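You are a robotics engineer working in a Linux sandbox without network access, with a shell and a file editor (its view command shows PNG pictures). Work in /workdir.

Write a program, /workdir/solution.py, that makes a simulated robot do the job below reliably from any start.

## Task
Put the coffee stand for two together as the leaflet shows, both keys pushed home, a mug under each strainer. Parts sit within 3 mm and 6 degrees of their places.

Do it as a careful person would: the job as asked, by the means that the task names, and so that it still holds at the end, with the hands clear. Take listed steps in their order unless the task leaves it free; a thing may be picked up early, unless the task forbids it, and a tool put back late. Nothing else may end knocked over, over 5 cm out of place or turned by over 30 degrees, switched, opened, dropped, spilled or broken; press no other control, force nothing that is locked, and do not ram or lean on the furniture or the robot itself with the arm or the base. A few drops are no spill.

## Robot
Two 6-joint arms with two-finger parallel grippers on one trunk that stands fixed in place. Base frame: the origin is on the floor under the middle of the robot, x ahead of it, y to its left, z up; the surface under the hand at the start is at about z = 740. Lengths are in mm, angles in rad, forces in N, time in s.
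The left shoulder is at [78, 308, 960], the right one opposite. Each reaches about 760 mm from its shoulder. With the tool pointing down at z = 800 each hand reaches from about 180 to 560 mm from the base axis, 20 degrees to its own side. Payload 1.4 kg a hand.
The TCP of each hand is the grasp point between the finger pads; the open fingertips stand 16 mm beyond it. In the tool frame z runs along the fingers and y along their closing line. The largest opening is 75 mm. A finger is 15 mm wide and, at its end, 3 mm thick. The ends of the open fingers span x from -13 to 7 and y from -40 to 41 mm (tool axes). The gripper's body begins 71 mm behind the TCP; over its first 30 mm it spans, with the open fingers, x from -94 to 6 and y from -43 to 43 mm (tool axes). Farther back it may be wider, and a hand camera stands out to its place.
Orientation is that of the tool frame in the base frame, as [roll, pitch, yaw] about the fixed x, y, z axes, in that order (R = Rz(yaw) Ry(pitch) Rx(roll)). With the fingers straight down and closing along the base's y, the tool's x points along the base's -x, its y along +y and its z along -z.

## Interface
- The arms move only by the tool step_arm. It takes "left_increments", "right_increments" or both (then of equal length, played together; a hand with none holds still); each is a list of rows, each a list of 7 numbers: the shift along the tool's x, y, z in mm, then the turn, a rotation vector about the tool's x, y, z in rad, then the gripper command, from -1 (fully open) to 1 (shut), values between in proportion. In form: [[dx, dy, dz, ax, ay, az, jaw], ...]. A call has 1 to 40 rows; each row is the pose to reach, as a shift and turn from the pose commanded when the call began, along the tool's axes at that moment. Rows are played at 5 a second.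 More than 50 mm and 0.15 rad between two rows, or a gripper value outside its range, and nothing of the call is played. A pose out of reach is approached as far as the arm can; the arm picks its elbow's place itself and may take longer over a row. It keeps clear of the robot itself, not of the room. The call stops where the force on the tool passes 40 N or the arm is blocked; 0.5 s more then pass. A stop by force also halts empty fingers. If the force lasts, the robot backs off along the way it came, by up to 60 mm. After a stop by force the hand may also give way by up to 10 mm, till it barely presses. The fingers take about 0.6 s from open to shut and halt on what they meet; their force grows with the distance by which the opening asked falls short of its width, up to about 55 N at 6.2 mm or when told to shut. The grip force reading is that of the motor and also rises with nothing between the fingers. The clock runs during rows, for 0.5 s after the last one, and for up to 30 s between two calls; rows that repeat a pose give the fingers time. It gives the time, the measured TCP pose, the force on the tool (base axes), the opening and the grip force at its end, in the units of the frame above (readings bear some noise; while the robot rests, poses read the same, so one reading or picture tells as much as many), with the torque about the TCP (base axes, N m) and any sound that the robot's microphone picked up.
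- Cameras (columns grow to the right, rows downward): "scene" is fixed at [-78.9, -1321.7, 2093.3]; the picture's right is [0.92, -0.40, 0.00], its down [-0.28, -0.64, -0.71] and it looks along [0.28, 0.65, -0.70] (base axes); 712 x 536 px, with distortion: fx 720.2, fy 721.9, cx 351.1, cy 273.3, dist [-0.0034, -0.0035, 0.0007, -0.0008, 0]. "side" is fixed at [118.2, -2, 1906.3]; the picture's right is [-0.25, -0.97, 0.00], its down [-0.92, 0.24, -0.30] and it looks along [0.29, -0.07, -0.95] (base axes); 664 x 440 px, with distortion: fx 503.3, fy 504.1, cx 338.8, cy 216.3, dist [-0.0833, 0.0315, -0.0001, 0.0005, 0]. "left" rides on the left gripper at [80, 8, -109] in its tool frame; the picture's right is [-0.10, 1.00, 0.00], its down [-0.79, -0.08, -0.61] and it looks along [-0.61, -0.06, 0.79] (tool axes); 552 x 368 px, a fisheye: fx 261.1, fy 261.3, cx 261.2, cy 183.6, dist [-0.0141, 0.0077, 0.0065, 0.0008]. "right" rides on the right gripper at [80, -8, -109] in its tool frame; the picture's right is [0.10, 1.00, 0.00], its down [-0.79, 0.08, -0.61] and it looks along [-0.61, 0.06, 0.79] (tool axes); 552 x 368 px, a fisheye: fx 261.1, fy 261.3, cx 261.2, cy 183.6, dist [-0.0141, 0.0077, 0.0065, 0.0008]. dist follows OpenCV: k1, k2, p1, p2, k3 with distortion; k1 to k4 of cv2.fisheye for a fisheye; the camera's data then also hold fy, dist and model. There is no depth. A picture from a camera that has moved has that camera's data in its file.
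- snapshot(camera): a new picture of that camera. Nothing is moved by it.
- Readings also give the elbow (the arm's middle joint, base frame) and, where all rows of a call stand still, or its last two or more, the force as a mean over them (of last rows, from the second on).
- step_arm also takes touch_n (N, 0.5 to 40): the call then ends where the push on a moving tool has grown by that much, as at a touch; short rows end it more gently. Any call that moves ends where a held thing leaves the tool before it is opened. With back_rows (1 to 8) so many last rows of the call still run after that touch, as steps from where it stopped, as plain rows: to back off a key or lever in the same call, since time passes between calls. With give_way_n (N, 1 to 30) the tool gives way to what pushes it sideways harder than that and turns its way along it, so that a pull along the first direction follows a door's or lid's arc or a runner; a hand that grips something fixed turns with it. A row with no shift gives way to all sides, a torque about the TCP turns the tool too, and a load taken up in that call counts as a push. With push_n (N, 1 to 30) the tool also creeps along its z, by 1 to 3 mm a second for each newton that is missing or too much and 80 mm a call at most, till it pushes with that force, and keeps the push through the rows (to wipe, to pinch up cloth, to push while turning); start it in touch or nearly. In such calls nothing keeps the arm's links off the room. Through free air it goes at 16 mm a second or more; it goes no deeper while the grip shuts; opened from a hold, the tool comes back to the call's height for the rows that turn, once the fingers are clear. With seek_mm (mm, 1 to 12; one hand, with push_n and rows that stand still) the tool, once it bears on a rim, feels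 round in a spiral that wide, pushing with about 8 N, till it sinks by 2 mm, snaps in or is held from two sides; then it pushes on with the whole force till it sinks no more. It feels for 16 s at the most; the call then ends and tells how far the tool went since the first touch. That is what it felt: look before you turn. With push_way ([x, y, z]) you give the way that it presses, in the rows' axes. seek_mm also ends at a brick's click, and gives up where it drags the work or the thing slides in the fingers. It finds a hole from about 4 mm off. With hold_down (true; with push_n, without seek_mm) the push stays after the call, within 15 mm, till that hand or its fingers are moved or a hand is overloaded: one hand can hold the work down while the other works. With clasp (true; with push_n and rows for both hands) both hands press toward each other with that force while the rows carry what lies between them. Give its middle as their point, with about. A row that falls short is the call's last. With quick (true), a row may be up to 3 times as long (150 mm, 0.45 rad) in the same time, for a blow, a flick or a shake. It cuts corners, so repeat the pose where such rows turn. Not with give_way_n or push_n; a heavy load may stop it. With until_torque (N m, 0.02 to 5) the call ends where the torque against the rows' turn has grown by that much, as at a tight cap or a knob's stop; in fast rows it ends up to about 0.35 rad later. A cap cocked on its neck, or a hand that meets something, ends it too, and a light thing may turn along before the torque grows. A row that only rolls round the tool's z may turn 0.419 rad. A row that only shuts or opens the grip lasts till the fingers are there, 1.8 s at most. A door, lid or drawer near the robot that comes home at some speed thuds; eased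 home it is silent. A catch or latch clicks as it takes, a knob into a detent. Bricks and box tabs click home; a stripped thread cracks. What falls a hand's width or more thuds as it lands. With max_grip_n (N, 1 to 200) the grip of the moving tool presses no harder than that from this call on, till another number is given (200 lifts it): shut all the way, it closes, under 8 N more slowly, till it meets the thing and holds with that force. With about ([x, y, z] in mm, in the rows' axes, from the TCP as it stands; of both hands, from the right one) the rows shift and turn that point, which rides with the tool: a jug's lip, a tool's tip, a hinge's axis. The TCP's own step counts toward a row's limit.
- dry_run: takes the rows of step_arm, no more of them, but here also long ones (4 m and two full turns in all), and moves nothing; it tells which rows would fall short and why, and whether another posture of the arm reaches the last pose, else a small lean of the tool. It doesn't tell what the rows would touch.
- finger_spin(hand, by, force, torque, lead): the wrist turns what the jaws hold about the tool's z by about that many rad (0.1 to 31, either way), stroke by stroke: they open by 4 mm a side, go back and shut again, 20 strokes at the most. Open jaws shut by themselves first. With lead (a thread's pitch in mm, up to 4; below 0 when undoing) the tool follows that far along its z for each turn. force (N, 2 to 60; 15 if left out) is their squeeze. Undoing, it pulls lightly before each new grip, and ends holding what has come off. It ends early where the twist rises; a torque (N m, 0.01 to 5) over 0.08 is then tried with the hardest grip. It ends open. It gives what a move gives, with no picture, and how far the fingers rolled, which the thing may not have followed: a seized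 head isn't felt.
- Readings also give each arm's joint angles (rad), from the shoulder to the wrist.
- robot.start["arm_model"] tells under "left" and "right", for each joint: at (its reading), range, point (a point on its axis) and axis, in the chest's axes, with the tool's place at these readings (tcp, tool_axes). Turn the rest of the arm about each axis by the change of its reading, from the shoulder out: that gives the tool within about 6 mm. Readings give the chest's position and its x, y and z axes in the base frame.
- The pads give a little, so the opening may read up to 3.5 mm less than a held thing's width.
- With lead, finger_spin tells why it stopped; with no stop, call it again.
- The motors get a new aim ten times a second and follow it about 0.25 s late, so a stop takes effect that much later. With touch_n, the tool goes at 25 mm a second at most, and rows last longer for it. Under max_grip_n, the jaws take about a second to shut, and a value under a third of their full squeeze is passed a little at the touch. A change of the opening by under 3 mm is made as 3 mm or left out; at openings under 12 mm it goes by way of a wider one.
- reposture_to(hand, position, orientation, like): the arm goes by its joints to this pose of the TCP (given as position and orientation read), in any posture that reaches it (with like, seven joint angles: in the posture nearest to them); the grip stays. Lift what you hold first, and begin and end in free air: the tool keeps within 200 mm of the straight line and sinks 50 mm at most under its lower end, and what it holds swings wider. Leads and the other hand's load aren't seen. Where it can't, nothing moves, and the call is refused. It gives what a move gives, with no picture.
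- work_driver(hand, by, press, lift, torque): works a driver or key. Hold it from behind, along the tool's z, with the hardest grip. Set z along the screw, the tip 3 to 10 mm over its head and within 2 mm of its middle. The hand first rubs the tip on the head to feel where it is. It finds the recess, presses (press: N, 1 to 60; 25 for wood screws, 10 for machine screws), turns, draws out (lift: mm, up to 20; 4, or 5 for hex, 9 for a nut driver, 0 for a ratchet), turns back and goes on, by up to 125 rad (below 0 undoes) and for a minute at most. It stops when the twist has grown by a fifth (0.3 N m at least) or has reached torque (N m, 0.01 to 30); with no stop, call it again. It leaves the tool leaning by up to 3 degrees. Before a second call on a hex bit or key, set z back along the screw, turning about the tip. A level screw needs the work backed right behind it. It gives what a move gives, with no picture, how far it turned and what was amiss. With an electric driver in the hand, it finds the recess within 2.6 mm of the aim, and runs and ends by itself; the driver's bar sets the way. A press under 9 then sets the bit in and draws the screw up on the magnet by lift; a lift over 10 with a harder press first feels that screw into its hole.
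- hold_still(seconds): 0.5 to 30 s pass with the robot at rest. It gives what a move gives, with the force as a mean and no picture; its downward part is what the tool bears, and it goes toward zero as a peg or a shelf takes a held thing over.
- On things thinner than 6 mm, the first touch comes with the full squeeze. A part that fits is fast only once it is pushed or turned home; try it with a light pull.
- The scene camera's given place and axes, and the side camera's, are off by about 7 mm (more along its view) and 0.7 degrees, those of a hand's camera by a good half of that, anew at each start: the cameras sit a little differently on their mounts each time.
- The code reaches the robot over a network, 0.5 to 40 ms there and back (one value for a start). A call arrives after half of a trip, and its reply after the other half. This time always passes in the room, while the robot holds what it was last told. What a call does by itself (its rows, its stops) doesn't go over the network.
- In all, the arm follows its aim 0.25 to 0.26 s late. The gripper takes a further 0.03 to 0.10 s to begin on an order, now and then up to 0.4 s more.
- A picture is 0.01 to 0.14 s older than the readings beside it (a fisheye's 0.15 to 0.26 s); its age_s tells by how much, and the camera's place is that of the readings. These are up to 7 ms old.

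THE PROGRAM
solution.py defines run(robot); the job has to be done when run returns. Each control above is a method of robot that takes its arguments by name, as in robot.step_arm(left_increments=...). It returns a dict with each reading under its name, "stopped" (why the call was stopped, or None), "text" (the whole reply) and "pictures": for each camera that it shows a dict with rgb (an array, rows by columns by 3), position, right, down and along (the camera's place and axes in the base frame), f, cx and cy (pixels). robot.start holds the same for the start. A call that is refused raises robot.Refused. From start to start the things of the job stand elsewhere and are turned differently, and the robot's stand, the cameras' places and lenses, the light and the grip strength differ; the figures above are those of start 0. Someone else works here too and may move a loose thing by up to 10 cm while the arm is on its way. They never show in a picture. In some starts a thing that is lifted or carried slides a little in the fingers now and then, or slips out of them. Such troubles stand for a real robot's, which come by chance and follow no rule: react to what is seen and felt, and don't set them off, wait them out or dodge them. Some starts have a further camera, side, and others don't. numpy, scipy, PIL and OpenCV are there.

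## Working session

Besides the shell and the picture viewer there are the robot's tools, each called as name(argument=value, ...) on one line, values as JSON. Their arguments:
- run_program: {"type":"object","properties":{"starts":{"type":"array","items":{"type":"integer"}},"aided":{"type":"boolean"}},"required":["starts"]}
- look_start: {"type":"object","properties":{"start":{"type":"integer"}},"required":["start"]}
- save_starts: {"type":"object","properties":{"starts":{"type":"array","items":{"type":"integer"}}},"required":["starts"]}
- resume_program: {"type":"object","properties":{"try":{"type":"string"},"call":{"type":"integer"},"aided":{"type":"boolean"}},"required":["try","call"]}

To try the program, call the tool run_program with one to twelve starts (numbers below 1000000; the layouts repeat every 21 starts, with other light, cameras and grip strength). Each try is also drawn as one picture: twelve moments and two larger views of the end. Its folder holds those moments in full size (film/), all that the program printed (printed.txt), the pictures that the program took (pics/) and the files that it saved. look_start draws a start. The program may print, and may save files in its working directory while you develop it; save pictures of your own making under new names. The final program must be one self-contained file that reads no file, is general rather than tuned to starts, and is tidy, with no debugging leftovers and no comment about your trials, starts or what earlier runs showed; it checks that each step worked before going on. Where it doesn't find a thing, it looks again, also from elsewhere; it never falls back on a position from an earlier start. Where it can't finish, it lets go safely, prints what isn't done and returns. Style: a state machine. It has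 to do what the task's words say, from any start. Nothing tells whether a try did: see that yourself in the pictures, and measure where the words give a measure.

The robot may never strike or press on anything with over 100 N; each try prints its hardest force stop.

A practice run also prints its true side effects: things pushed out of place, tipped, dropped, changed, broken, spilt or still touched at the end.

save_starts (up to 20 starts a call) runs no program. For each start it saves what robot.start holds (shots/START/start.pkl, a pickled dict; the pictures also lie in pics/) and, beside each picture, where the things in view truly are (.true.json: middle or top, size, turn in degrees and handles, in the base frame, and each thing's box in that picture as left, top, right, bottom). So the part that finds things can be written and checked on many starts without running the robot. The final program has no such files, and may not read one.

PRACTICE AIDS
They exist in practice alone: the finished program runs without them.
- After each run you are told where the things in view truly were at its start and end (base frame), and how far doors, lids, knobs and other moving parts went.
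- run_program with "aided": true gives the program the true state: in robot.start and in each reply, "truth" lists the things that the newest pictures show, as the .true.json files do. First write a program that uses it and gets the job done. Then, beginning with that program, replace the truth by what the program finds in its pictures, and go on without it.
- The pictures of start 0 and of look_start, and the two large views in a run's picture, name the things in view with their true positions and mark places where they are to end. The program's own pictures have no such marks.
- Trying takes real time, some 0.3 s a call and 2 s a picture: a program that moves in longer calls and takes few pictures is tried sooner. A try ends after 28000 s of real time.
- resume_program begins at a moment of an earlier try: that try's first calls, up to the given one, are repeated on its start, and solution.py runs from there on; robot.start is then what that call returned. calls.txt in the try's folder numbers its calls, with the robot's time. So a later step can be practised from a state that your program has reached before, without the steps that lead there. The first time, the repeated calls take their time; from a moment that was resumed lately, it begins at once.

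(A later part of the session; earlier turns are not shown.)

```bash
cd /workdir; cat src/m_machine.py
```

```text
# -------------------------------------------------------------------------------------------- state machine

@dataclass(eq=False)
class Seat:
    """A place on the stand, in the frame of the base, with the part that is fitted there and the goes it took."""
    kind: Kind
    local: np.ndarray
    part: Thing = None
    goes: int = 0


class Assembly:
    """The state machine. Each state is a method that does one step, checks it and gives the next state."""
    PATIENCE, STAMINA = 16, 700  # the most troubles in a row, and the most steps in all

    def __init__(self, robot):
        self.robot, self.world = robot, World(robot.start)
        self.arms = {hand: Arm(robot, self.world, hand) for hand in HANDS}
        self.seats = [Seat(KINDS[name], local) for name, places in STEPS for local in places]
        self.base, self.leaflet = self.world.add("base", BASE), self.world.add("leaflet", LEAFLET)
        for seat in sorted(self.seats, key=lambda seat: -seat.kind.shape.radius * (seat.kind.name != "strainer")):
            self.world.add(seat.kind.name, seat.kind.shape)
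        self.part = self.move = self.seat = self.watcher = None
        self.avoided, self.readied, self.doubted = [], [], []
        self.inspections = {"crest"}  # the steps before which the stand is looked over; None is the end
        self.troubles = self.goes = self.transfers = self.pushes = 0

    def run(self, state=None):
        state, steps = state or self.survey, 0
        while state:
            steps += 1
            try:
                state = self.enter(state if self.troubles < self.PATIENCE and steps < self.STAMINA else self.give_up)
            except Exception as trouble:  # whatever it is, the robot isn't left with a part in its hand
                print("Trouble:", trouble)
                state, self.troubles = self.recover, self.troubles + 1

    def enter(self, state):
        return state()

    # Seats.

    def open_seats(self, name=None):
        return [seat for seat in self.seats if not seat.part and name in (None, seat.kind.name)]

    def place(self, seat):
        """The pose of a seat, going by the part that bears it."""
        hosts = [other for other in self.seats if other.part and other.kind.name == seat.kind.host]
        if not hosts:
            return self.base.pose @ seat.local
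        host = min(hosts, key=lambda other: apart(other.local, seat.local)[0])
        return host.part.pose @ inverse(host.local) @ seat.local

    def misfit(self, part, goal):
        """How far a part is from a pose, in mm and degrees, leaving out the turns that don't change it."""
        angle = apart(goal @ part.kind.twins, part.pose)[1].min()
        if len(part.kind.twins) > 2:
            angle = np.degrees(np.arccos(min(1, goal[:3, Z] @ part.pose[:3, Z])))
        return length((part.pose - goal)[:3] @ [0, 0, part.shape.middle[Z], 1] * [1, 1, 0.7]), angle

    # Looking.

    def look(self, camera, fingers=False):
        """Takes a picture, learns from it, and searches it for the things that are missing."""
        world = self.world
        if camera in HANDS and not world.still:
            self.arms[camera].rest()
            world.still = True
        view = View(self.robot.snapshot(camera=camera)["pictures"][camera], world.cameras[camera])
        if fingers:
            world.observe(view, world.limbs[camera].fingers)
        view.fits = world.observe(view, [thing for thing in world.present() if thing.shape.clear])
        for thing, fit in view.fits.items():
            if thing.status == "loose":
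                world.judge(view, thing, fit)
            elif thing.status == "fitted" and thing.kind.lookalikes is ANY_WAY and view.fisheye:
                world.turn_right(view, thing, 18)
        if view.fisheye and self.sees(view, self.part) and self.part.status in ("loose", "held"):
            world.turn_right(view, self.part, 20)
        world.map_table(view)
        for thing in world.things:
            if thing.status == "missing" and (sighting := world.spot(view, thing)):
                world.adopt(view, thing, sighting)
        return view

    def sees(self, view, thing):
        return bool(view) and thing in view.fits and view.fits[thing].quality > GOOD_FIT

    def fixed_cameras(self):
        return sorted(set(self.world.cameras) - set(HANDS), reverse=True)

    def scene(self, hand, *ignored):
        limbs = self.world.limbs
        things = [thing for thing in self.world.present() if thing not in ignored and thing is not limbs[hand].held]
        scene = Scene(things, limbs[OTHER[hand]].balls(margin=ARM_MARGIN))
        if not self.world.named("rack"):
            scene.floor = TABLE + 125
        return scene

    def park(self, hand):
        side, self.watcher = 1 if hand == "left" else -1, None
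        goal = pointing(WAIST[hand] + [140, side * 190, 60], side * 55, 20)
        if apart(self.world.limbs[hand].pose, goal)[0] > 30:
            self.arms[hand].travel(goal, self.scene(hand))

    def watch(self, hand, points, beside=None, reserved=()):
        """Brings a free hand's camera to where it shows some points well, and looks. Gives the view, or None.

        It leaves room for the other arm to take its tool to the reserved poses.
        """
        arm, scene = self.arms[hand], self.scene(hand)
        scene.balls = loft(scene.balls, *[self.world.limbs[OTHER[hand]].balls(tool, ARM_MARGIN) for tool in reserved])
        for goal in vantages(self.world, hand, scene, points, beside)[:3]:
            try:
                arm.travel(goal, self.scene(hand))
                arm.set_gap(75)
                return self.look(hand)
            except Trouble as trouble:
                print("No view:", trouble)
        return None

    def watch_with_either(self, points, beside=None):
        for hand in sorted(HANDS, key=lambda hand: length(points.mean(0) - WAIST[hand])):
            if not self.world.limbs[hand].held:
                if not self.world.limbs[OTHER[hand]].held:
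                    self.park(OTHER[hand])
                view = self.watch(hand, points, beside)
                if view:
                    return view
        return None

    def measure_held(self, share=1.0):
        """Sees how the part sits in the fingers, with the other hand's camera too if that is watching or has to."""
        part, hand = self.part, self.world.holder(self.part).hand
        self.world.loosen(part, share)
        if any([self.sees(self.look(camera), part) for camera in (hand, self.watcher) if camera]):
            return
        self.world.loosen(part, 2.5)
        view = self.watch(OTHER[hand], part.points, self.world.cameras[hand].pose[:3, 3])
        seen = self.sees(view, part) | self.sees(self.look(hand), part)
        self.park(OTHER[hand])
        if not seen:
            raise Trouble(f"the {part.name} doesn't show well in the fingers")

    # Planning.

    def plan(self, part):
        """Plans a part's next move. One that isn't due yet is only moved if it would be hard to take later."""
        seats = self.open_seats(part.name)
        goals = np.array([self.place(seat) for seat in seats]) @ pose(part.kind.short * unit(part.kind.entry))
        before = list(itertools.takewhile(lambda seat: seat not in seats, self.open_seats()))
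        self.part, self.move, roomy = part, None, None
        for leeway in (0, 1):
            scene = Scene([thing for thing in self.world.present() if thing is not part])
            scene.leeway = leeway
            planner, stops = Planner(self.world, part, scene, self.avoided), self.world.stops(part)
            scene.shapes += [(seat.kind.shape, self.place(seat)) for seat in before]
            later = Planner(self.world, part, scene, self.avoided).plan(goals, stops) if before else None
            if later and later.cost < 7 and part.status == "loose":
                return None
            self.move = planner.plan(goals, stops, stop_first=bool(before))
            if later and part.status == "loose" and not (self.move and self.move.cost < later.cost - 1):
                return None
            cautious = part.status == "loose" or not self.transfers and part.name != "dish"
            if self.move and (self.move.ending == "seat" or cautious):
                break
            roomy = self.move = roomy or self.move
        if self.move:
            self.seat = seats[apart(goals, self.move.goal)[0].argmin()]
        return self.move

    def plan_stop(self):
        """Plans to put the held part down wherever that is easiest."""
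        part, stops = self.part, self.world.stops(self.part)
        scene = Scene([thing for thing in self.world.present() if thing is not part])
        scene.leeway, self.move, self.troubles = 1, None, self.troubles + 1
        if len(stops):
            planner = Planner(self.world, part, scene)
            costs = planner.costs(stops, (0, 0, self.world.lift(part)), np.isfinite(planner.taking))
            move = planner.cheapest(costs, stops, "stop")
            self.move = move if np.isfinite(move.cost) else None
        return self.move

    def tool_for(self, placed):
        """The pose of the tool that puts the held part at a pose."""
        return placed @ inverse(self.part.frame.local)

    def goal(self, back=0.0):
        """The pose of the tool that has the held part so far from where the hand is to leave it in its seat."""
        kind, seat = self.part.kind, self.place(self.seat)
        twin = kind.twins[apart(seat @ kind.twins, self.move.goal)[1].argmin()]
        aside = {"key": shift(z=1.3 + max(0, back - 14) / 2), "strainer": shift(y=-min(5, back / 5))}
        return self.tool_for(seat @ twin @ pose((kind.short + back) * unit(kind.entry)) @ aside.get(kind.name, pose()))

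    def require_room(self):
        """Makes sure that the hand can take the part into its seat as it now sits in the fingers."""
        limb, scene = self.world.holder(self.part), Scene([thing for thing in self.world.present() if thing is not self.part])
        tools, scene.leeway = np.array([self.goal(), self.goal(self.part.kind.engagement + 7)]), 1.8
        room = np.isfinite(posture_costs(limb.linkage, scene, tools, hand_balls(limb.hand, limb.gap))).all()
        if not room or self.misfit(self.part, self.place(self.seat))[1] > 20:
            raise Trouble(f"the {self.part.name} has shifted in the fingers")

    def sway(self, lean):
        """Takes the stand to lean along its length, as the play in its joints allows, by so many mm give or take as many."""
        belief = self.world.belief
        twists = np.zeros(len(belief.mean))
        for seat in self.seats:
            if seat.part and seat.kind.snug:
                seat.part.put("fitted", seat.local, spread(0.5, 0.15), self.base.frame)
                tipping = adjoint(shift(z=20)) @ np.eye(6)[4] / (SHELF - FOOT - 27)
                twists[seat.part.frame.slots] = tipping if seat.kind.name == "post" else adjoint(inverse(seat.local))[:, X]
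        belief.mean += lean * twists
        belief.covariance += lean ** 2 * np.outer(twists, twists)

    # Taking and leaving.

    def way_out(self, hand, grasp, placed):
        """The pose from which an open hand comes in for a grasp, or to which it leaves."""
        tool, scene = placed @ grasp.tools, self.scene(hand, self.part)
        scene.leeway = 1
        cost, chosen = exit_costs(self.world.limbs[hand].linkage, scene, tool[None], grasp[None])
        return tool @ pose(EXITS[chosen[0] if np.isfinite(cost[0]) else grasp.exits.argmax()])

    def close_in(self, hand, grasp, target):
        """Comes up to a grasp on a target, looks at the part once more, and puts the open fingers round it."""
        arm, part = self.arms[hand], self.part
        arm.set_gap(min(grasp.openings, arm.limb.gap + 0.3))
        for _ in range(3):
            expected = target()
            arm.travel(self.way_out(hand, grasp, expected), self.scene(hand))
            arm.set_gap(grasp.openings)
            seen = self.sees(self.look(hand), part) or part.status == "fitted"
            distance, angle = apart(expected, target())
            if not seen or part.status == "missing" or distance > 25 or angle > 25:
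                raise Trouble(f"the {part.name} isn't where it was")
            if distance < 6 and angle < 6:
                break
        tool, start = target() @ grasp.tools, self.way_out(hand, grasp, target())
        arm.nudge(start)
        arm.glide(between(start, tool, 0.55))
        arm.settle(between(start, tool, 0.55), 1.5, way=unit((tool - start)[:3, 3]))
        arm.glide(tool, 7)
        arm.settle(tool, 1.2)

    def take(self, hand, grasp):
        """Shuts a hand on the part, which settles into the nearest grasp that suits the width that the fingers read."""
        limb, part, grasps = self.world.limbs[hand], self.part, self.part.kind.candidates
        self.close_in(hand, grasp, lambda: part.pose)
        self.arms[hand].set_gap(0)
        (distance, angle), excess = apart(grasps.tools, grasp.tools), limb.gap - grasps.widths
        misses = np.where((excess > -5) & (excess < 7 + 0.3 * angle), distance + angle / 3 + np.abs(excess + 1), np.inf)
        if limb.gap < 1 or misses.min() > 38:
            self.leave(hand, grasp)
            part.frame.shake(spread((5, 5, 0.5), (1, 1, 8)), part.shape.middle)
            raise Trouble(f"the fingers don't hold the {part.name}")
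        self.world.hold(limb, part, replace(grasps[misses.argmin()], exits=grasp.exits))
        self.world.loosen(part, misses.min() / 25)

    def leave(self, hand, grasp):
        """Opens the fingers from a grasp and draws the hand away."""
        arm = self.arms[hand]
        way_out = self.way_out(hand, grasp, arm.limb.pose @ inverse(grasp.tools))
        arm.set_gap(grasp.openings)
        arm.glide(between(arm.limb.pose, way_out, 0.4), 7)
        arm.glide(way_out, 20)

    def let_go(self, status, local, sigmas, parent=None):
        """Leaves the held part, which is then taken to be near a pose."""
        part, limb = self.part, self.world.holder(self.part)
        grasp = replace(limb.grasp, tools=inverse(part.frame.local))
        limb.unload()
        part.put(status, local, sigmas, parent)
        if part.kind.snug:
            self.arms[limb.hand].ease_open(7)
        self.leave(limb.hand, grasp)

    def count_transfer(self):
        self.transfers += 1
        if self.transfers % 7 == 0:
            raise Trouble(f"the {self.part.name} keeps changing hands")

    def lower(self):
        """Leaves the held part at the stop that is planned."""
        arm, part, goal = self.arms[self.move.hand], self.part, self.move.goal
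        lift = self.world.lift(part)
        self.park(OTHER[arm.hand])
        arm.travel(arm.first_in_reach(*shift(z=[lift + 8, lift]) @ self.tool_for(goal)), self.scene(arm.hand))
        self.measure_held()
        arm.settle(shift(z=lift) @ self.tool_for(goal), 1.5)
        arm.glide(shift(z=20 if part.name == "crest" else 11) @ self.tool_for(goal))
< truncated lines 293-339 >
            else:
                if not world.named("rack"):
                    world.add_fixtures()
                return self.choose
        print("Not found:", ", ".join(thing.name for thing in world.missing()))
        return self.give_up

    def choose(self):
        """Picks the next part in the leaflet's order and plans its first move."""
        world = self.world
        for hand in HANDS:
            self.park(hand)
        for camera in self.fixed_cameras():
            self.look(camera)
            if not world.missing():
                break
        if world.missing() or world.doubtful():
            return self.locate
        name = self.open_seats()[0].kind.name if self.open_seats() else None
        if name in self.inspections:
            self.inspections.remove(name)
            return self.inspect
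        if self.doubted:
            return self.reopen
        if not name:
            return None
        for part in world.named("board") + world.named("key") if name == "post" else ():
            if part.status == "loose" and part not in self.readied:
                if self.plan(part):
                    return self.fetch
                self.readied.append(part)
        parts = [part for part in world.named(name) if part.status == "loose"]
        parts.sort(key=lambda part: (part is not self.part, cdist([part.pose[:3, 3]], list(WAIST.values())).min()))
        for part in parts:
            if self.plan(part):
                return self.fetch
        for part in parts:
            part.confirmed, part.looks = False, 0
        self.troubles += 2
        raise Trouble(f"no way to bring a {name} to its place")

    def fetch(self):
        """Takes the part and lifts it."""
        arm, lift = self.arms[self.move.hand], self.world.lift(self.part)
        self.park(OTHER[arm.hand])
        self.part.hints, self.part.searches = [self.part.pose], 0
        self.take(arm.hand, self.move.grasp)
        clear = shift(z=lift) @ arm.limb.pose
        arm.glide(clear, 9)
        arm.settle(clear, 5, self.part.frame.local[:3, 3])
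        return self.carry

    def carry(self):
        """Sees how the part sits in the fingers, and plans from there."""
        self.measure_held()
        if not self.plan(self.part) and not self.plan_stop():
            raise Trouble(f"no way on with the {self.part.name}")
        return {"seat": self.bring, "stop": self.set_down, "hand": self.hand_over}[self.move.ending]

    def set_down(self):
        """Puts the part down at a stop, to take it anew."""
        part = self.part
        self.count_transfer()
        self.lower()
        self.look(self.move.hand)
        due = part.name == self.open_seats()[0].kind.name
        return self.fetch if due and part.status == "loose" and self.plan(part) else self.choose

    def hand_over(self):
        """Passes the part to the other hand."""
        move, part = self.move, self.part
        giver, taker = self.arms[move.hand], self.arms[OTHER[move.hand]]
        self.count_transfer()
        self.park(taker.hand)
        giver.travel(move.goal @ move.grasp.tools, self.scene(giver.hand))
        giver.settle(move.goal @ move.grasp.tools, 3)
        self.measure_held()
        self.take(taker.hand, move.taker)
        self.leave(giver.hand, move.grasp)
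        self.park(giver.hand)
        return self.carry

    def bring(self):
        """Brings the part up to its seat, and the other hand's camera to where it shows the two from another side."""
        arm, part = self.arms[self.move.hand], self.part
        entry = length(part.kind.entry)
        self.park(OTHER[arm.hand])
        standoffs = [self.goal(back) for back in (entry + 8, entry, part.kind.engagement + 7)]
        arm.travel(arm.first_in_reach(*standoffs), self.scene(arm.hand))
        arm.settle(arm.first_in_reach(*standoffs[1:]), 2)
        self.measure_held()
        way = -part.pose[:3, :3] @ unit(part.kind.entry)
        nose = part.points[part.points @ way > (part.points @ way).max() - (22 if part.kind.snug else 99)]
        if part.name != "dish":
            points, reserved = loft(nose, nose + 0.4 * entry * way), (self.goal(), self.goal(entry / 2))
            self.world.loosen(part, bool(part.kind.short))
            if self.watch(OTHER[arm.hand], points, arm.limb.camera.pose[:3, 3], reserved):
                self.watcher = OTHER[arm.hand]
        self.goes = 0
        self.require_room()
        return self.line_up

    def line_up(self):
        """Holds the part just before the rim of its seat, and measures both again."""
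        arm, part = self.arms[self.move.hand], self.part
        before = self.goal(part.kind.engagement + 7)
        arm.glide(before, 8)
        arm.settle(before, 1.8, part.frame.local[:3, 3])
        self.goes += 1
        if self.goes > 6:
            raise Trouble(f"the {part.name} doesn't go into its seat")
        if self.watcher or self.goes > 1:
            self.measure_held(0.4)
            self.require_room()
        return self.insert

    def insert(self):
        """Presses the part gently into its seat. If it lands on the rim, or askew, it is lined up anew."""
        arm, part, kind = self.arms[self.move.hand], self.part, self.part.kind
        way = -self.place(self.seat)[:3, :3] @ unit(kind.entry)
        aside = np.cross(way, RANDOM.normal(size=3)) * 0.6 * (kind.snug and self.goes > 2)
        nose = carry(part.frame.local, [-24 * unit(kind.entry) * bool(kind.short)])[0]
        gates, guided = ((kind.engagement,), kind.engagement - 5) if kind.snug else ((kind.engagement, 0), -np.inf)
        if kind.name == "strainer":
            arm.glide(self.goal(14), 6)
        lead = 10 + min(self.goes, 4) * kind.snug + (not kind.snug)
        rocking = kind.snug * (0.3 if kind.name == "board" else 1.3)
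        short = arm.press(pose(aside) @ self.goal(), way, nose, gates, guided, -5 * kind.snug, lead, rocking)
        if short > (5 if kind.short else 3):
            self.base.frame.shake(spread((0.5, 0.5, 0), (0, 0, 0.2)))
            return self.line_up
        if kind.short:
            return self.feed
        self.measure_held(0.4)
        goal = self.goal() @ part.frame.local
        distance, angle = self.misfit(part, pose(0.5 * way * ((part.pose - goal)[:3, 3] @ way)) @ goal)
        tolerance = (6, 6) if kind.snug else (1.3 + 0.2 * self.goes + 0.6 * (kind.name == "dish"), 2.5 + 0.4 * self.goes)
        return self.release if distance < tolerance[0] and angle < tolerance[1] else self.line_up

    def feed(self):
        """A key that rubs makes the stand lean away. Feeds it on by as much, and lets the stand come upright again."""
        arm, part, upright = self.arms[self.move.hand], self.part, self.place(self.seat)
        way = upright[:3, X]
        try:
            for go in range(3):
                self.sway(4 * self.seat.local[X, X])
                self.measure_held(0.4)
                lean = (self.place(self.seat) - upright)[:3, 3] @ way
                lack = (self.place(self.seat) - part.pose)[:3, 3] @ way - part.kind.short
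                distance, angle = self.misfit(part, upright @ shift(lean - lack - part.kind.short))
                if go == 2 or not -2 < lack < 9:
                    break
                arm.press(pose(lack * way) @ arm.limb.pose, way, (0, 0, 0), guided=np.inf, lead=10 + min(self.goes, 4))
        finally:
            self.sway(0)
        if lean > 3:
            arm.glide(pose((1 - lean) * way) @ arm.limb.pose, 3)
        return self.release if lack < min(self.goes, 4) and distance < 6 and angle < 7 else self.line_up

    def release(self):
        """Lets go of the part in its seat. One that the seat doesn't guide comes to rest flat on it."""
        part, placed = self.part, self.part.pose
        play = spread((4 if part.kind.short else 1.5, 1.5, 1.5), 2)
        if not part.kind.snug:
            middle = shift(z=part.shape.middle[Z])
            seat = self.place(self.seat) @ middle
            placed = seat @ from_twist(to_twist(inverse(seat) @ placed @ middle) * [1, 1, 0, 0, 0, 1]) @ inverse(middle)
            play = spread((1.5, 1.5, 0.5), (0.5, 0.5, 4))
        self.seat.goes += 1
        self.inspections.add(None)
        self.let_go("fitted", inverse(self.base.pose) @ placed, play, self.base.frame)
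        self.base.frame.shake(spread((1, 1, 0), (0, 0, 0.4)))
        return self.check

    def drive(self):
        """Pushes a key home by pinching its head against the tenon, which leaves the stand where it is."""
        part, seat, options = self.part, self.seat, []
        seat.goes += 1
        scene = Scene([thing for thing in self.world.present() if thing is not part])
        scene.leeway = 1
        for hand in HANDS:
            linkage, costs = self.world.limbs[hand].linkage, KEY_PINCHES.costs
            for grasps in (KEY_REACHES, KEY_PINCHES):
                tools = self.place(seat) @ grasps.tools
                costs = costs + np.maximum(posture_costs(linkage, scene, tools, hand_balls(hand, grasps.openings)),
                                           exit_costs(linkage, scene, tools, grasps)[0])
            options.append((costs.min(), hand, costs.argmin()))
        cost, hand, best = min(options)
        if not np.isfinite(cost):
            raise Trouble("no way to push the key home")
        arm, self.move, rise = self.arms[hand], Move(cost, hand, KEY_PINCHES[best], "seat", self.place(seat)), 0
        self.park(OTHER[hand])
        reach, pinch = KEY_REACHES[best], KEY_PINCHES[best]
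        for _ in range(3):
            self.close_in(hand, reach, lambda: self.place(seat) @ shift(z=rise))
            arm.close_during(inverse(reach.tools) @ pinch.tools, pinch.widths + 9)
            arm.settle(self.place(seat) @ shift(z=rise) @ pinch.tools, 1.2)
            out = arm.pinch(pinch.widths + 1.5) - pinch.widths
            self.leave(hand, replace(pinch, openings=np.clip(out + 46, 46, 75)))
            if out > -5:
                part.put("fitted", seat.local @ shift(x=-max(0, out)), spread((3, 0.5, 0.5), 1), self.base.frame)
            if -5 < out < 1.5:
                break
            rise += 2 * np.sign(out)
        self.pushes += 1
        if self.pushes < 12:
            self.doubted += [other for other in self.seats if other.part and other.kind.short and other not in self.doubted]
        return self.check

    def check(self):
        """Measures how the part sits, from more than one side unless its seat guides it, and has it redone if need be."""
        def within(*limits):
            return (self.misfit(part, self.place(seat)) < np.array(limits)).all()

        part, seat = self.part, self.seat
        allowed = np.maximum((part.kind.allowance, 4.2), (2.8, 5.5) if seat.goes > 2 + bool(part.kind.short) else 0)
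        view, sights = self.look(self.move.hand if self.move else "left"), 0
        for _ in range(3):
            sights += self.sees(view, part)
            if sights >= 2 - part.kind.snug and (within(*allowed) or part.kind.short and not within(6, 180)):
                break
            if not within(*allowed):
                part.frame.shake(spread((1, 1, 0.3), (0.3, 0.3, 2)), part.shape.middle)
            view = self.watch_with_either(part.points, view.frame.pose[:3, 3] if view else None)
        if not sights:
            part.lose(*self.place(seat) @ pose(np.outer([0, 0.5, 1], part.kind.entry) * bool(part.kind.short)))
            part.dropped = True
            raise Trouble(f"the {part.name} isn't in its seat")
        if not within(*allowed):
            if part.kind.short and within(30, 15):
                self.troubles += 1
                return self.drive
            part.status = "loose"
            raise Trouble(f"the {part.name} sits badly")
        if part.kind.snug:
            part.put("fitted", seat.local, spread(0.5, 0.15), self.base.frame)
        seat.part, seat.goes, self.avoided, self.troubles, self.transfers = part, 0, [], 0, 0
        return self.choose

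    def recover(self):
        """After a trouble: goes on with a part that is still in the fingers, or else looks for it anew."""
        part, limb = self.part, self.world.holder(self.part) if self.part else None
        if self.move:
            self.avoided.append((self.move.hand, self.move.grasp.tools))
        if limb and self.arms[limb.hand].grips():
            return self.carry
        if limb:
            limb.unload()
            below = shift(z=TABLE + 20 - part.points[:, Z].mean()) @ part.pose
            part.lose(below, *part.hints, *[self.place(seat) for seat in self.open_seats(part.name)])
            part.dropped = True
        elif part and part.status == "fitted" and not self.seat.part:
            return self.check
        elif part and part.status == "loose":
            part.confirmed, part.looks, part.evidence = False, 0, 0
        return self.choose if self.world.named("rack") else self.survey

    def inspect(self):
        """Looks the stand over from both sides. The keys, which slide easily, and what has shifted are checked anew."""
        done = [seat for seat in self.seats if seat.part]
        for seat in done:
            seat.part.frame.shake(spread(0.5, 0.3) if seat.kind.snug else spread((1.5, 1.5, 0.5), (0.7, 0.7, 2)))
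        for hand in HANDS:
            self.watch(hand, loft(*[seat.part.points for seat in done]))
            self.park(hand)
        for seat in done:
            distance, angle = self.misfit(seat.part, self.place(seat))
            if distance > 2.8 or angle > 5.5 or seat.kind.short:
                if seat.kind.name in ("mug", "key", "crest", "strainer"):
                    self.doubted.append(seat)
                else:
                    print(f"Not done: a {seat.kind.name} is {distance:.0f} mm and {angle:.0f} degrees from its place.")
        return self.choose

    def reopen(self):
        """Takes up a seat again, to see how its part sits now."""
        self.seat, self.move = self.doubted.pop(0), None
        self.part, self.seat.part = self.seat.part, None
        self.part.frame.shake(spread((2.5, 0.5, 0.5), 1))
        return self.check

    def give_up(self):
        """Puts down what a hand holds, draws the hands back, and tells what is left to do."""
        for step in (self.put_away, *[partial(self.park, hand) for hand in HANDS]):
            try:
                step()
            except Exception as trouble:
                print("Trouble:", trouble)
        print("Not done:", ", ".join(seat.kind.name for seat in self.open_seats()))
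        return None

    def put_away(self):
        limb = self.part and self.world.holder(self.part)
        if limb and self.plan_stop():
            self.lower()
        elif limb:
            self.arms[limb.hand].press(pose([0, 0, TABLE - limb.pose[Z, 3]]) @ limb.pose, DOWN, (0, 0, 0))
            self.let_go("loose", self.part.pose, spread(5, 5))


def run(robot):
    Assembly(robot).run()
```

```bash
cd /workdir; sed -n 290,342p src/m_machine.py; cat dev/tail.py
```

```text
        self.measure_held()
        arm.settle(shift(z=lift) @ self.tool_for(goal), 1.5)
        arm.glide(shift(z=20 if part.name == "crest" else 11) @ self.tool_for(goal))
        if arm.press(self.tool_for(goal), DOWN, part.frame.local[:3, 3]) > (12 if part.name == "strainer" else 8):
            arm.glide(shift(z=lift) @ self.tool_for(goal))
            raise Trouble(f"the {part.name} meets something on its way down")
        self.let_go("loose", goal, spread((3, 3, 0.5), (0.5, 0.5, 4)))
        if goal[Z, :3] @ part.kind.rests[0][Z, :3] > 0.9:
            part.dropped = False

    # States.

    def survey(self):
        """Finds the things with the fixed cameras, and relates the hands' cameras to them."""
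        for hand in HANDS:
            self.park(hand)
        for camera in self.fixed_cameras():
            self.look(camera)
        middle = np.mean([thing.pose[:3, 3] for thing in self.world.present()] or [(500, 0, TABLE)], 0)
        for hand in HANDS:
            toward = middle - WAIST[hand]
            yaw = np.degrees(np.arctan2(toward[Y], toward[X]))
            for swing, roll in ((0, 0), (-20 * np.sign(yaw), 60 * np.sign(yaw))):
                goal = pose(WAIST[hand]) @ turn(Z, yaw + swing) @ pointing((290, 0, 10), 0, 0, roll)
                self.arms[hand].travel(goal, self.scene(hand))
                self.look(hand, fingers=True)
            self.park(hand)
        return self.locate

    def locate(self):
        """Looks from ever new places until every thing is found and has been seen from near by."""
        world, visited, view = self.world, [np.zeros(3)], None
        self.troubles += 1
        overviews = itertools.cycle([None, *self.fixed_cameras(), None, None, None])
        for _ in range(60):
            if world.doubtful():
                thing = world.doubtful()[0]
                beside = view.frame.pose[:3, 3] if self.sees(view, thing) else None
                thing.looks += 1
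                view = self.watch_with_either(thing.points, beside if thing.dropped or thing.looks > 1 else None)
                if thing.status == "loose" and thing.looks > 2:
                    thing.confirmed = self.sees(view, thing)
                    if not thing.confirmed:
                        thing.lose()
            elif world.missing() and (camera := next(overviews)):
                self.look(camera)
            elif world.missing():
                visited.append(world.likely_spot(visited))
                again = view and length(visited[-1] - visited[-2]) < 30
                view = self.watch_with_either(visited[-1][None], view.frame.pose[:3, 3] if again else None)
            else:
                if not world.named("rack"):
                    world.add_fixtures()


# ===== development tail (not part of the final program) =====
import os, pickle, sys, time, traceback
os.environ.setdefault("OMP_NUM_THREADS", "1")
np.set_printoptions(precision=1, suppress=True, linewidth=170)
_G = globals()
_SH = {id(v): k for k, v in _G.items() if isinstance(v, Shape)}
_SH.update({id(f): ("F", i) for i, f in enumerate(FINGERS)})

class _P(pickle.Pickler):
    def persistent_id(self, o):
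        if isinstance(o, type) and _G.get(o.__name__) is o and o.__module__ == Shape.__module__: return ("cls", o.__name__)
        if isinstance(o, Shape): return ("shape", _SH[id(o)])
        if isinstance(o, Kind): return ("kind", o.name)
        if isinstance(o, Spy): return ("robot",)
class _U(pickle.Unpickler):
    robot = None
    def persistent_load(self, p):
        if p[0] == "cls": return _G[p[1]]
        if p[0] == "shape": return _G[p[1]] if isinstance(p[1], str) else FINGERS[p[1][1]]
        if p[0] == "kind": return KINDS[p[1]]
        return self.robot
def load_state(f, robot=None):
    u = _U(open(f, "rb")); u.robot = robot; return u.load()

_LOG = None
def log(*a):
    global _LOG
    _LOG = _LOG or open("log.txt", "a"); print(*a, file=_LOG, flush=True)

class Spy:
    def __init__(s, robot, n=0):
        s.r, s.n, s.start, s.Refused, s.clock, s.truth, s.calls = robot, n, robot.start, robot.Refused, 0, {}, open("calls.pkl", "ab")
    def __getattr__(s, name):
        def f(**k):
            r = getattr(s.r, name)(**k); s.n += 1; s.last = r; s.clock = r.get("clock", s.clock)
            if name == "step_arm":
                h = "left" if "left_increments" in k else "right"; rows = np.array(k[h + "_increments"])
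                odd = r["stopped"] or "as far as" in r["text"] or "sound" in r["text"] or "hear" in r["text"] or len(k) > 1
                log(f"  #{s.n} {s.clock:.1f} {h[0]} n{len(rows)} d{rows[-1,:3]} p{np.array(r[h+'_position'])} F{np.array(r[h+'_contact_force'])} g{r[h+'_finger_gap']} {r[h+'_gripper_force']}", {a: b for a, b in k.items() if "incr" not in a} or "", ("\n!! " + str(r["stopped"]) + " | " + " ".join(l for l in r["text"].splitlines() if not l.startswith(("left_", "right_", "chest", "clock")))) if odd else "")
            pickle.dump((s.n, name, k, {a: b for a, b in r.items() if a != "pictures"}), s.calls); s.calls.flush()
            return r
        return f

_NAMES = {'stand base': 'base', 'top board': 'board', 'wooden key': 'key', 'painted crest': 'crest', 'drip dish': 'dish', 'blue enamel mug': 'mug', 'strainer cone': 'strainer', 'stand post': 'post'}
def draw(world, view, sc=2):
    im = cv2.resize(np.ascontiguousarray((255 * (view.rgb / 230).clip(0, 1) ** .7).astype('uint8')[..., ::-1]), None, fx=sc, fy=sc, interpolation=cv2.INTER_CUBIC)
    bl = world.blockers(view.frame); C = inverse(view.frame.pose)
    for t in [t for t in world.present() if t.shape.clear] + [t for t in view.fits if t.name == "finger"]:
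        e = visible_edges(view, t.shape, C @ t.pose, bl(t), 3); u = view.pixels(carry(C @ t.pose, e.points)); f = view.fits.get(t)
        col = (255, 255, 0) if f is None else (0, 255, 0) if f.quality > GOOD_FIT else (255, 0, 255)
        for a in u: cv2.circle(im, tuple(np.round(((a + .5) * sc - .5) * 16).astype(int)), 7, col, -1, cv2.LINE_AA, 4)
        if f and len(u): cv2.putText(im, f'{f.quality:.2f}', tuple((u.mean(0) * sc).astype(int)), 0, .45, (0, 255, 255), 1)
    return im
def degs(t): return np.r_[t[:3], np.degrees(t[3:])]

_look, _enter, _plan = Assembly.look, Assembly.enter, Assembly.plan
def _dlook(self, camera, *a, **k):
    w = self.world; before = {t: (t.status, t.pose) for t in w.things}; b0 = self.base.pose; t0 = time.time()
    os.makedirs("ck", exist_ok=True); os.makedirs("ov", exist_ok=True)
    if DUMP: _P(open(f"ck/look{self.robot.n + 1 + (camera in HANDS and not w.still):04d}.pkl", "wb")).dump((self, camera))
    view = _look(self, camera, *a, **k)
    if DUMP: pickle.dump(self.robot.last["pictures"][camera], open(f"ck/pic{self.robot.n:04d}.pkl", "wb"))
    txt = " ".join(f"{t.name[:3]}:{f.quality:.2f}/{f.points}" for t, f in view.fits.items())
    chg = " ".join(f"{t.name}:{before[t][0]}>{t.status}" if before[t][0] != t.status else f"{t.name}~{apart(inverse(b0) @ before[t][1], inverse(self.base.pose) @ t.pose)[0]:.0f}" for t in w.things if before[t][0] != t.status or t.status != "missing" and apart(inverse(b0) @ before[t][1], inverse(self.base.pose) @ t.pose)[0] > 4)
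    log(f"LOOK #{self.robot.n} {camera} {time.time() - t0:.1f}s", txt, "|", chg)
    p = self.part
    if p is not None and p.status != "missing":
        rel = inverse(self.base.pose) @ p.pose; rows = adjoint(inverse(p.pose)) @ (p.frame.jacobian() - self.base.frame.jacobian())
        line = f"     {p.name} {p.status} in base {degs(to_twist(rel))} sd {np.array2string(degs(np.sqrt(np.diag(w.belief.about(rows)))), precision=2)}"
        if p.status == "held": line += f" off grasp {degs(to_twist(inverse(w.holder(p).grasp.tools) @ inverse(p.frame.local)))}"
        log(line)
    tr = self.robot.last.get("truth"); tr = tr if isinstance(tr, list) else (tr or {}).get("things", [])
    for t in tr:
        if _NAMES.get(t["name"]) == "base": self.robot.truth["base"] = t
    if p is not None and p.status != "missing" and "base" in self.robot.truth:
        b = self.robot.truth["base"]; B = pose([*b["centre"][:2], 740]) @ turn(Z, b["yaw"])
        if B[:3, 1] @ self.base.pose[:3, 1] < 0: B = B @ turn(Z, 180)
        mine = carry(inverse(self.base.pose) @ p.pose, [p.shape.middle])[0]
        c = [(carry(inverse(B), [t["centre"]])[0], t) for t in tr if _NAMES.get(t["name"]) == p.name]
        if c:
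            at, t = min(c, key=lambda e: length(e[0] - mine))
            log(f"     TRUTH {at} yaw {(t['yaw'] - b['yaw'] + 180) % 360 - 180} tilt {t['tilt']} est-truth {mine - at} base {b['centre'][:2]} {b['yaw']}")
    cv2.imwrite(f"ov/{self.robot.n:04d}.jpg", draw(w, view), [1, 88])
    return view
def _denter(self, state):
    os.makedirs("ck", exist_ok=True)
    _P(open(f"ck/{self.robot.n:04d}_{state.__name__}.pkl", "wb")).dump((self, state.__name__))
    log(f"STATE #{self.robot.n} t={self.robot.clock:.0f} real={time.time() - _T0:.0f} {state.__name__} {self.part.name if self.part else ''}")
    if STOP_AT and STOP_AT(self, state.__name__): return None
    try: return _enter(self, state)
    except Trouble as e: log("TROUBLE", e); raise
    except Exception: log("TROUBLE crash"); log(traceback.format_exc()); raise
def _dplan(self, part, *a, **k):
    t0 = time.time(); m = _plan(self, part, *a, **k)
    log(f"PLAN {part.name} {time.time() - t0:.1f}s", m and f"{m.hand} w{m.grasp.widths:.0f} tcp{m.grasp.tools[:3, 3]} z{np.array2string(m.grasp.tools[:3, 2], precision=2)} > {m.ending} {m.goal[:3, 3]} cost {m.cost:.1f}")
    return m
Assembly.look, Assembly.enter, Assembly.plan = _dlook, _denter, _dplan
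RESUME, STOP_AT, DUMP, EXPERIMENT, _T0 = None, None, True, None, time.time()

def run(robot):
    try:
        if RESUME:
            spy = Spy(robot, int(os.path.basename(RESUME)[:4])); machine, state = load_state(RESUME, spy)
            for a in machine.arms.values(): a.__dict__.setdefault("goal", None)
            if "left_position" in robot.start: machine.world.read(robot.start)
            if EXPERIMENT: return EXPERIMENT(machine)
            machine.run(getattr(machine, state))
        else: Assembly(Spy(robot)).run()
    except Exception:
        log(traceback.format_exc()); print(traceback.format_exc()[-100:])
    log(f"END real={time.time() - _T0:.0f}")
START = int(os.getcwd().split("start")[-1]) if "start" in os.getcwd() else -1
def skip(*names):
    global STEPS
    STEPS = tuple(s for s in STEPS if s[0] not in names) + tuple(s for s in STEPS if s[0] in names)
def limit(seconds, troubles=6):
    global STOP_AT
    Assembly.PATIENCE = troubles
    STOP_AT = lambda m, s: time.time() - _T0 > seconds
def drops(*names):
    todo, _play = list(names), Arm.play
    def play(arm, aims):
        p = arm.limb.held
        if p and p.name in todo and len(aims) >= 7 and sys._getframe(2).f_code.co_name in ("bring", "hand_over"):
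            todo.remove(p.name); k = int(RANDOM.integers(3, max(4, len(aims) // 2 + 1))); log("DROP", p.name, "at row", k, "of", len(aims), (aims[k] @ p.frame.local)[:3, 3])
            gaps = np.zeros(len(aims) + 3); gaps[k:k + 3] = min(75, arm.limb.gap + 12)
            arm.send(np.concatenate([aims, aims[-1:], aims[-1:], aims[-1:]]), gaps); return arm.rest()
        return _play(arm, aims)
    Arm.play = play
```

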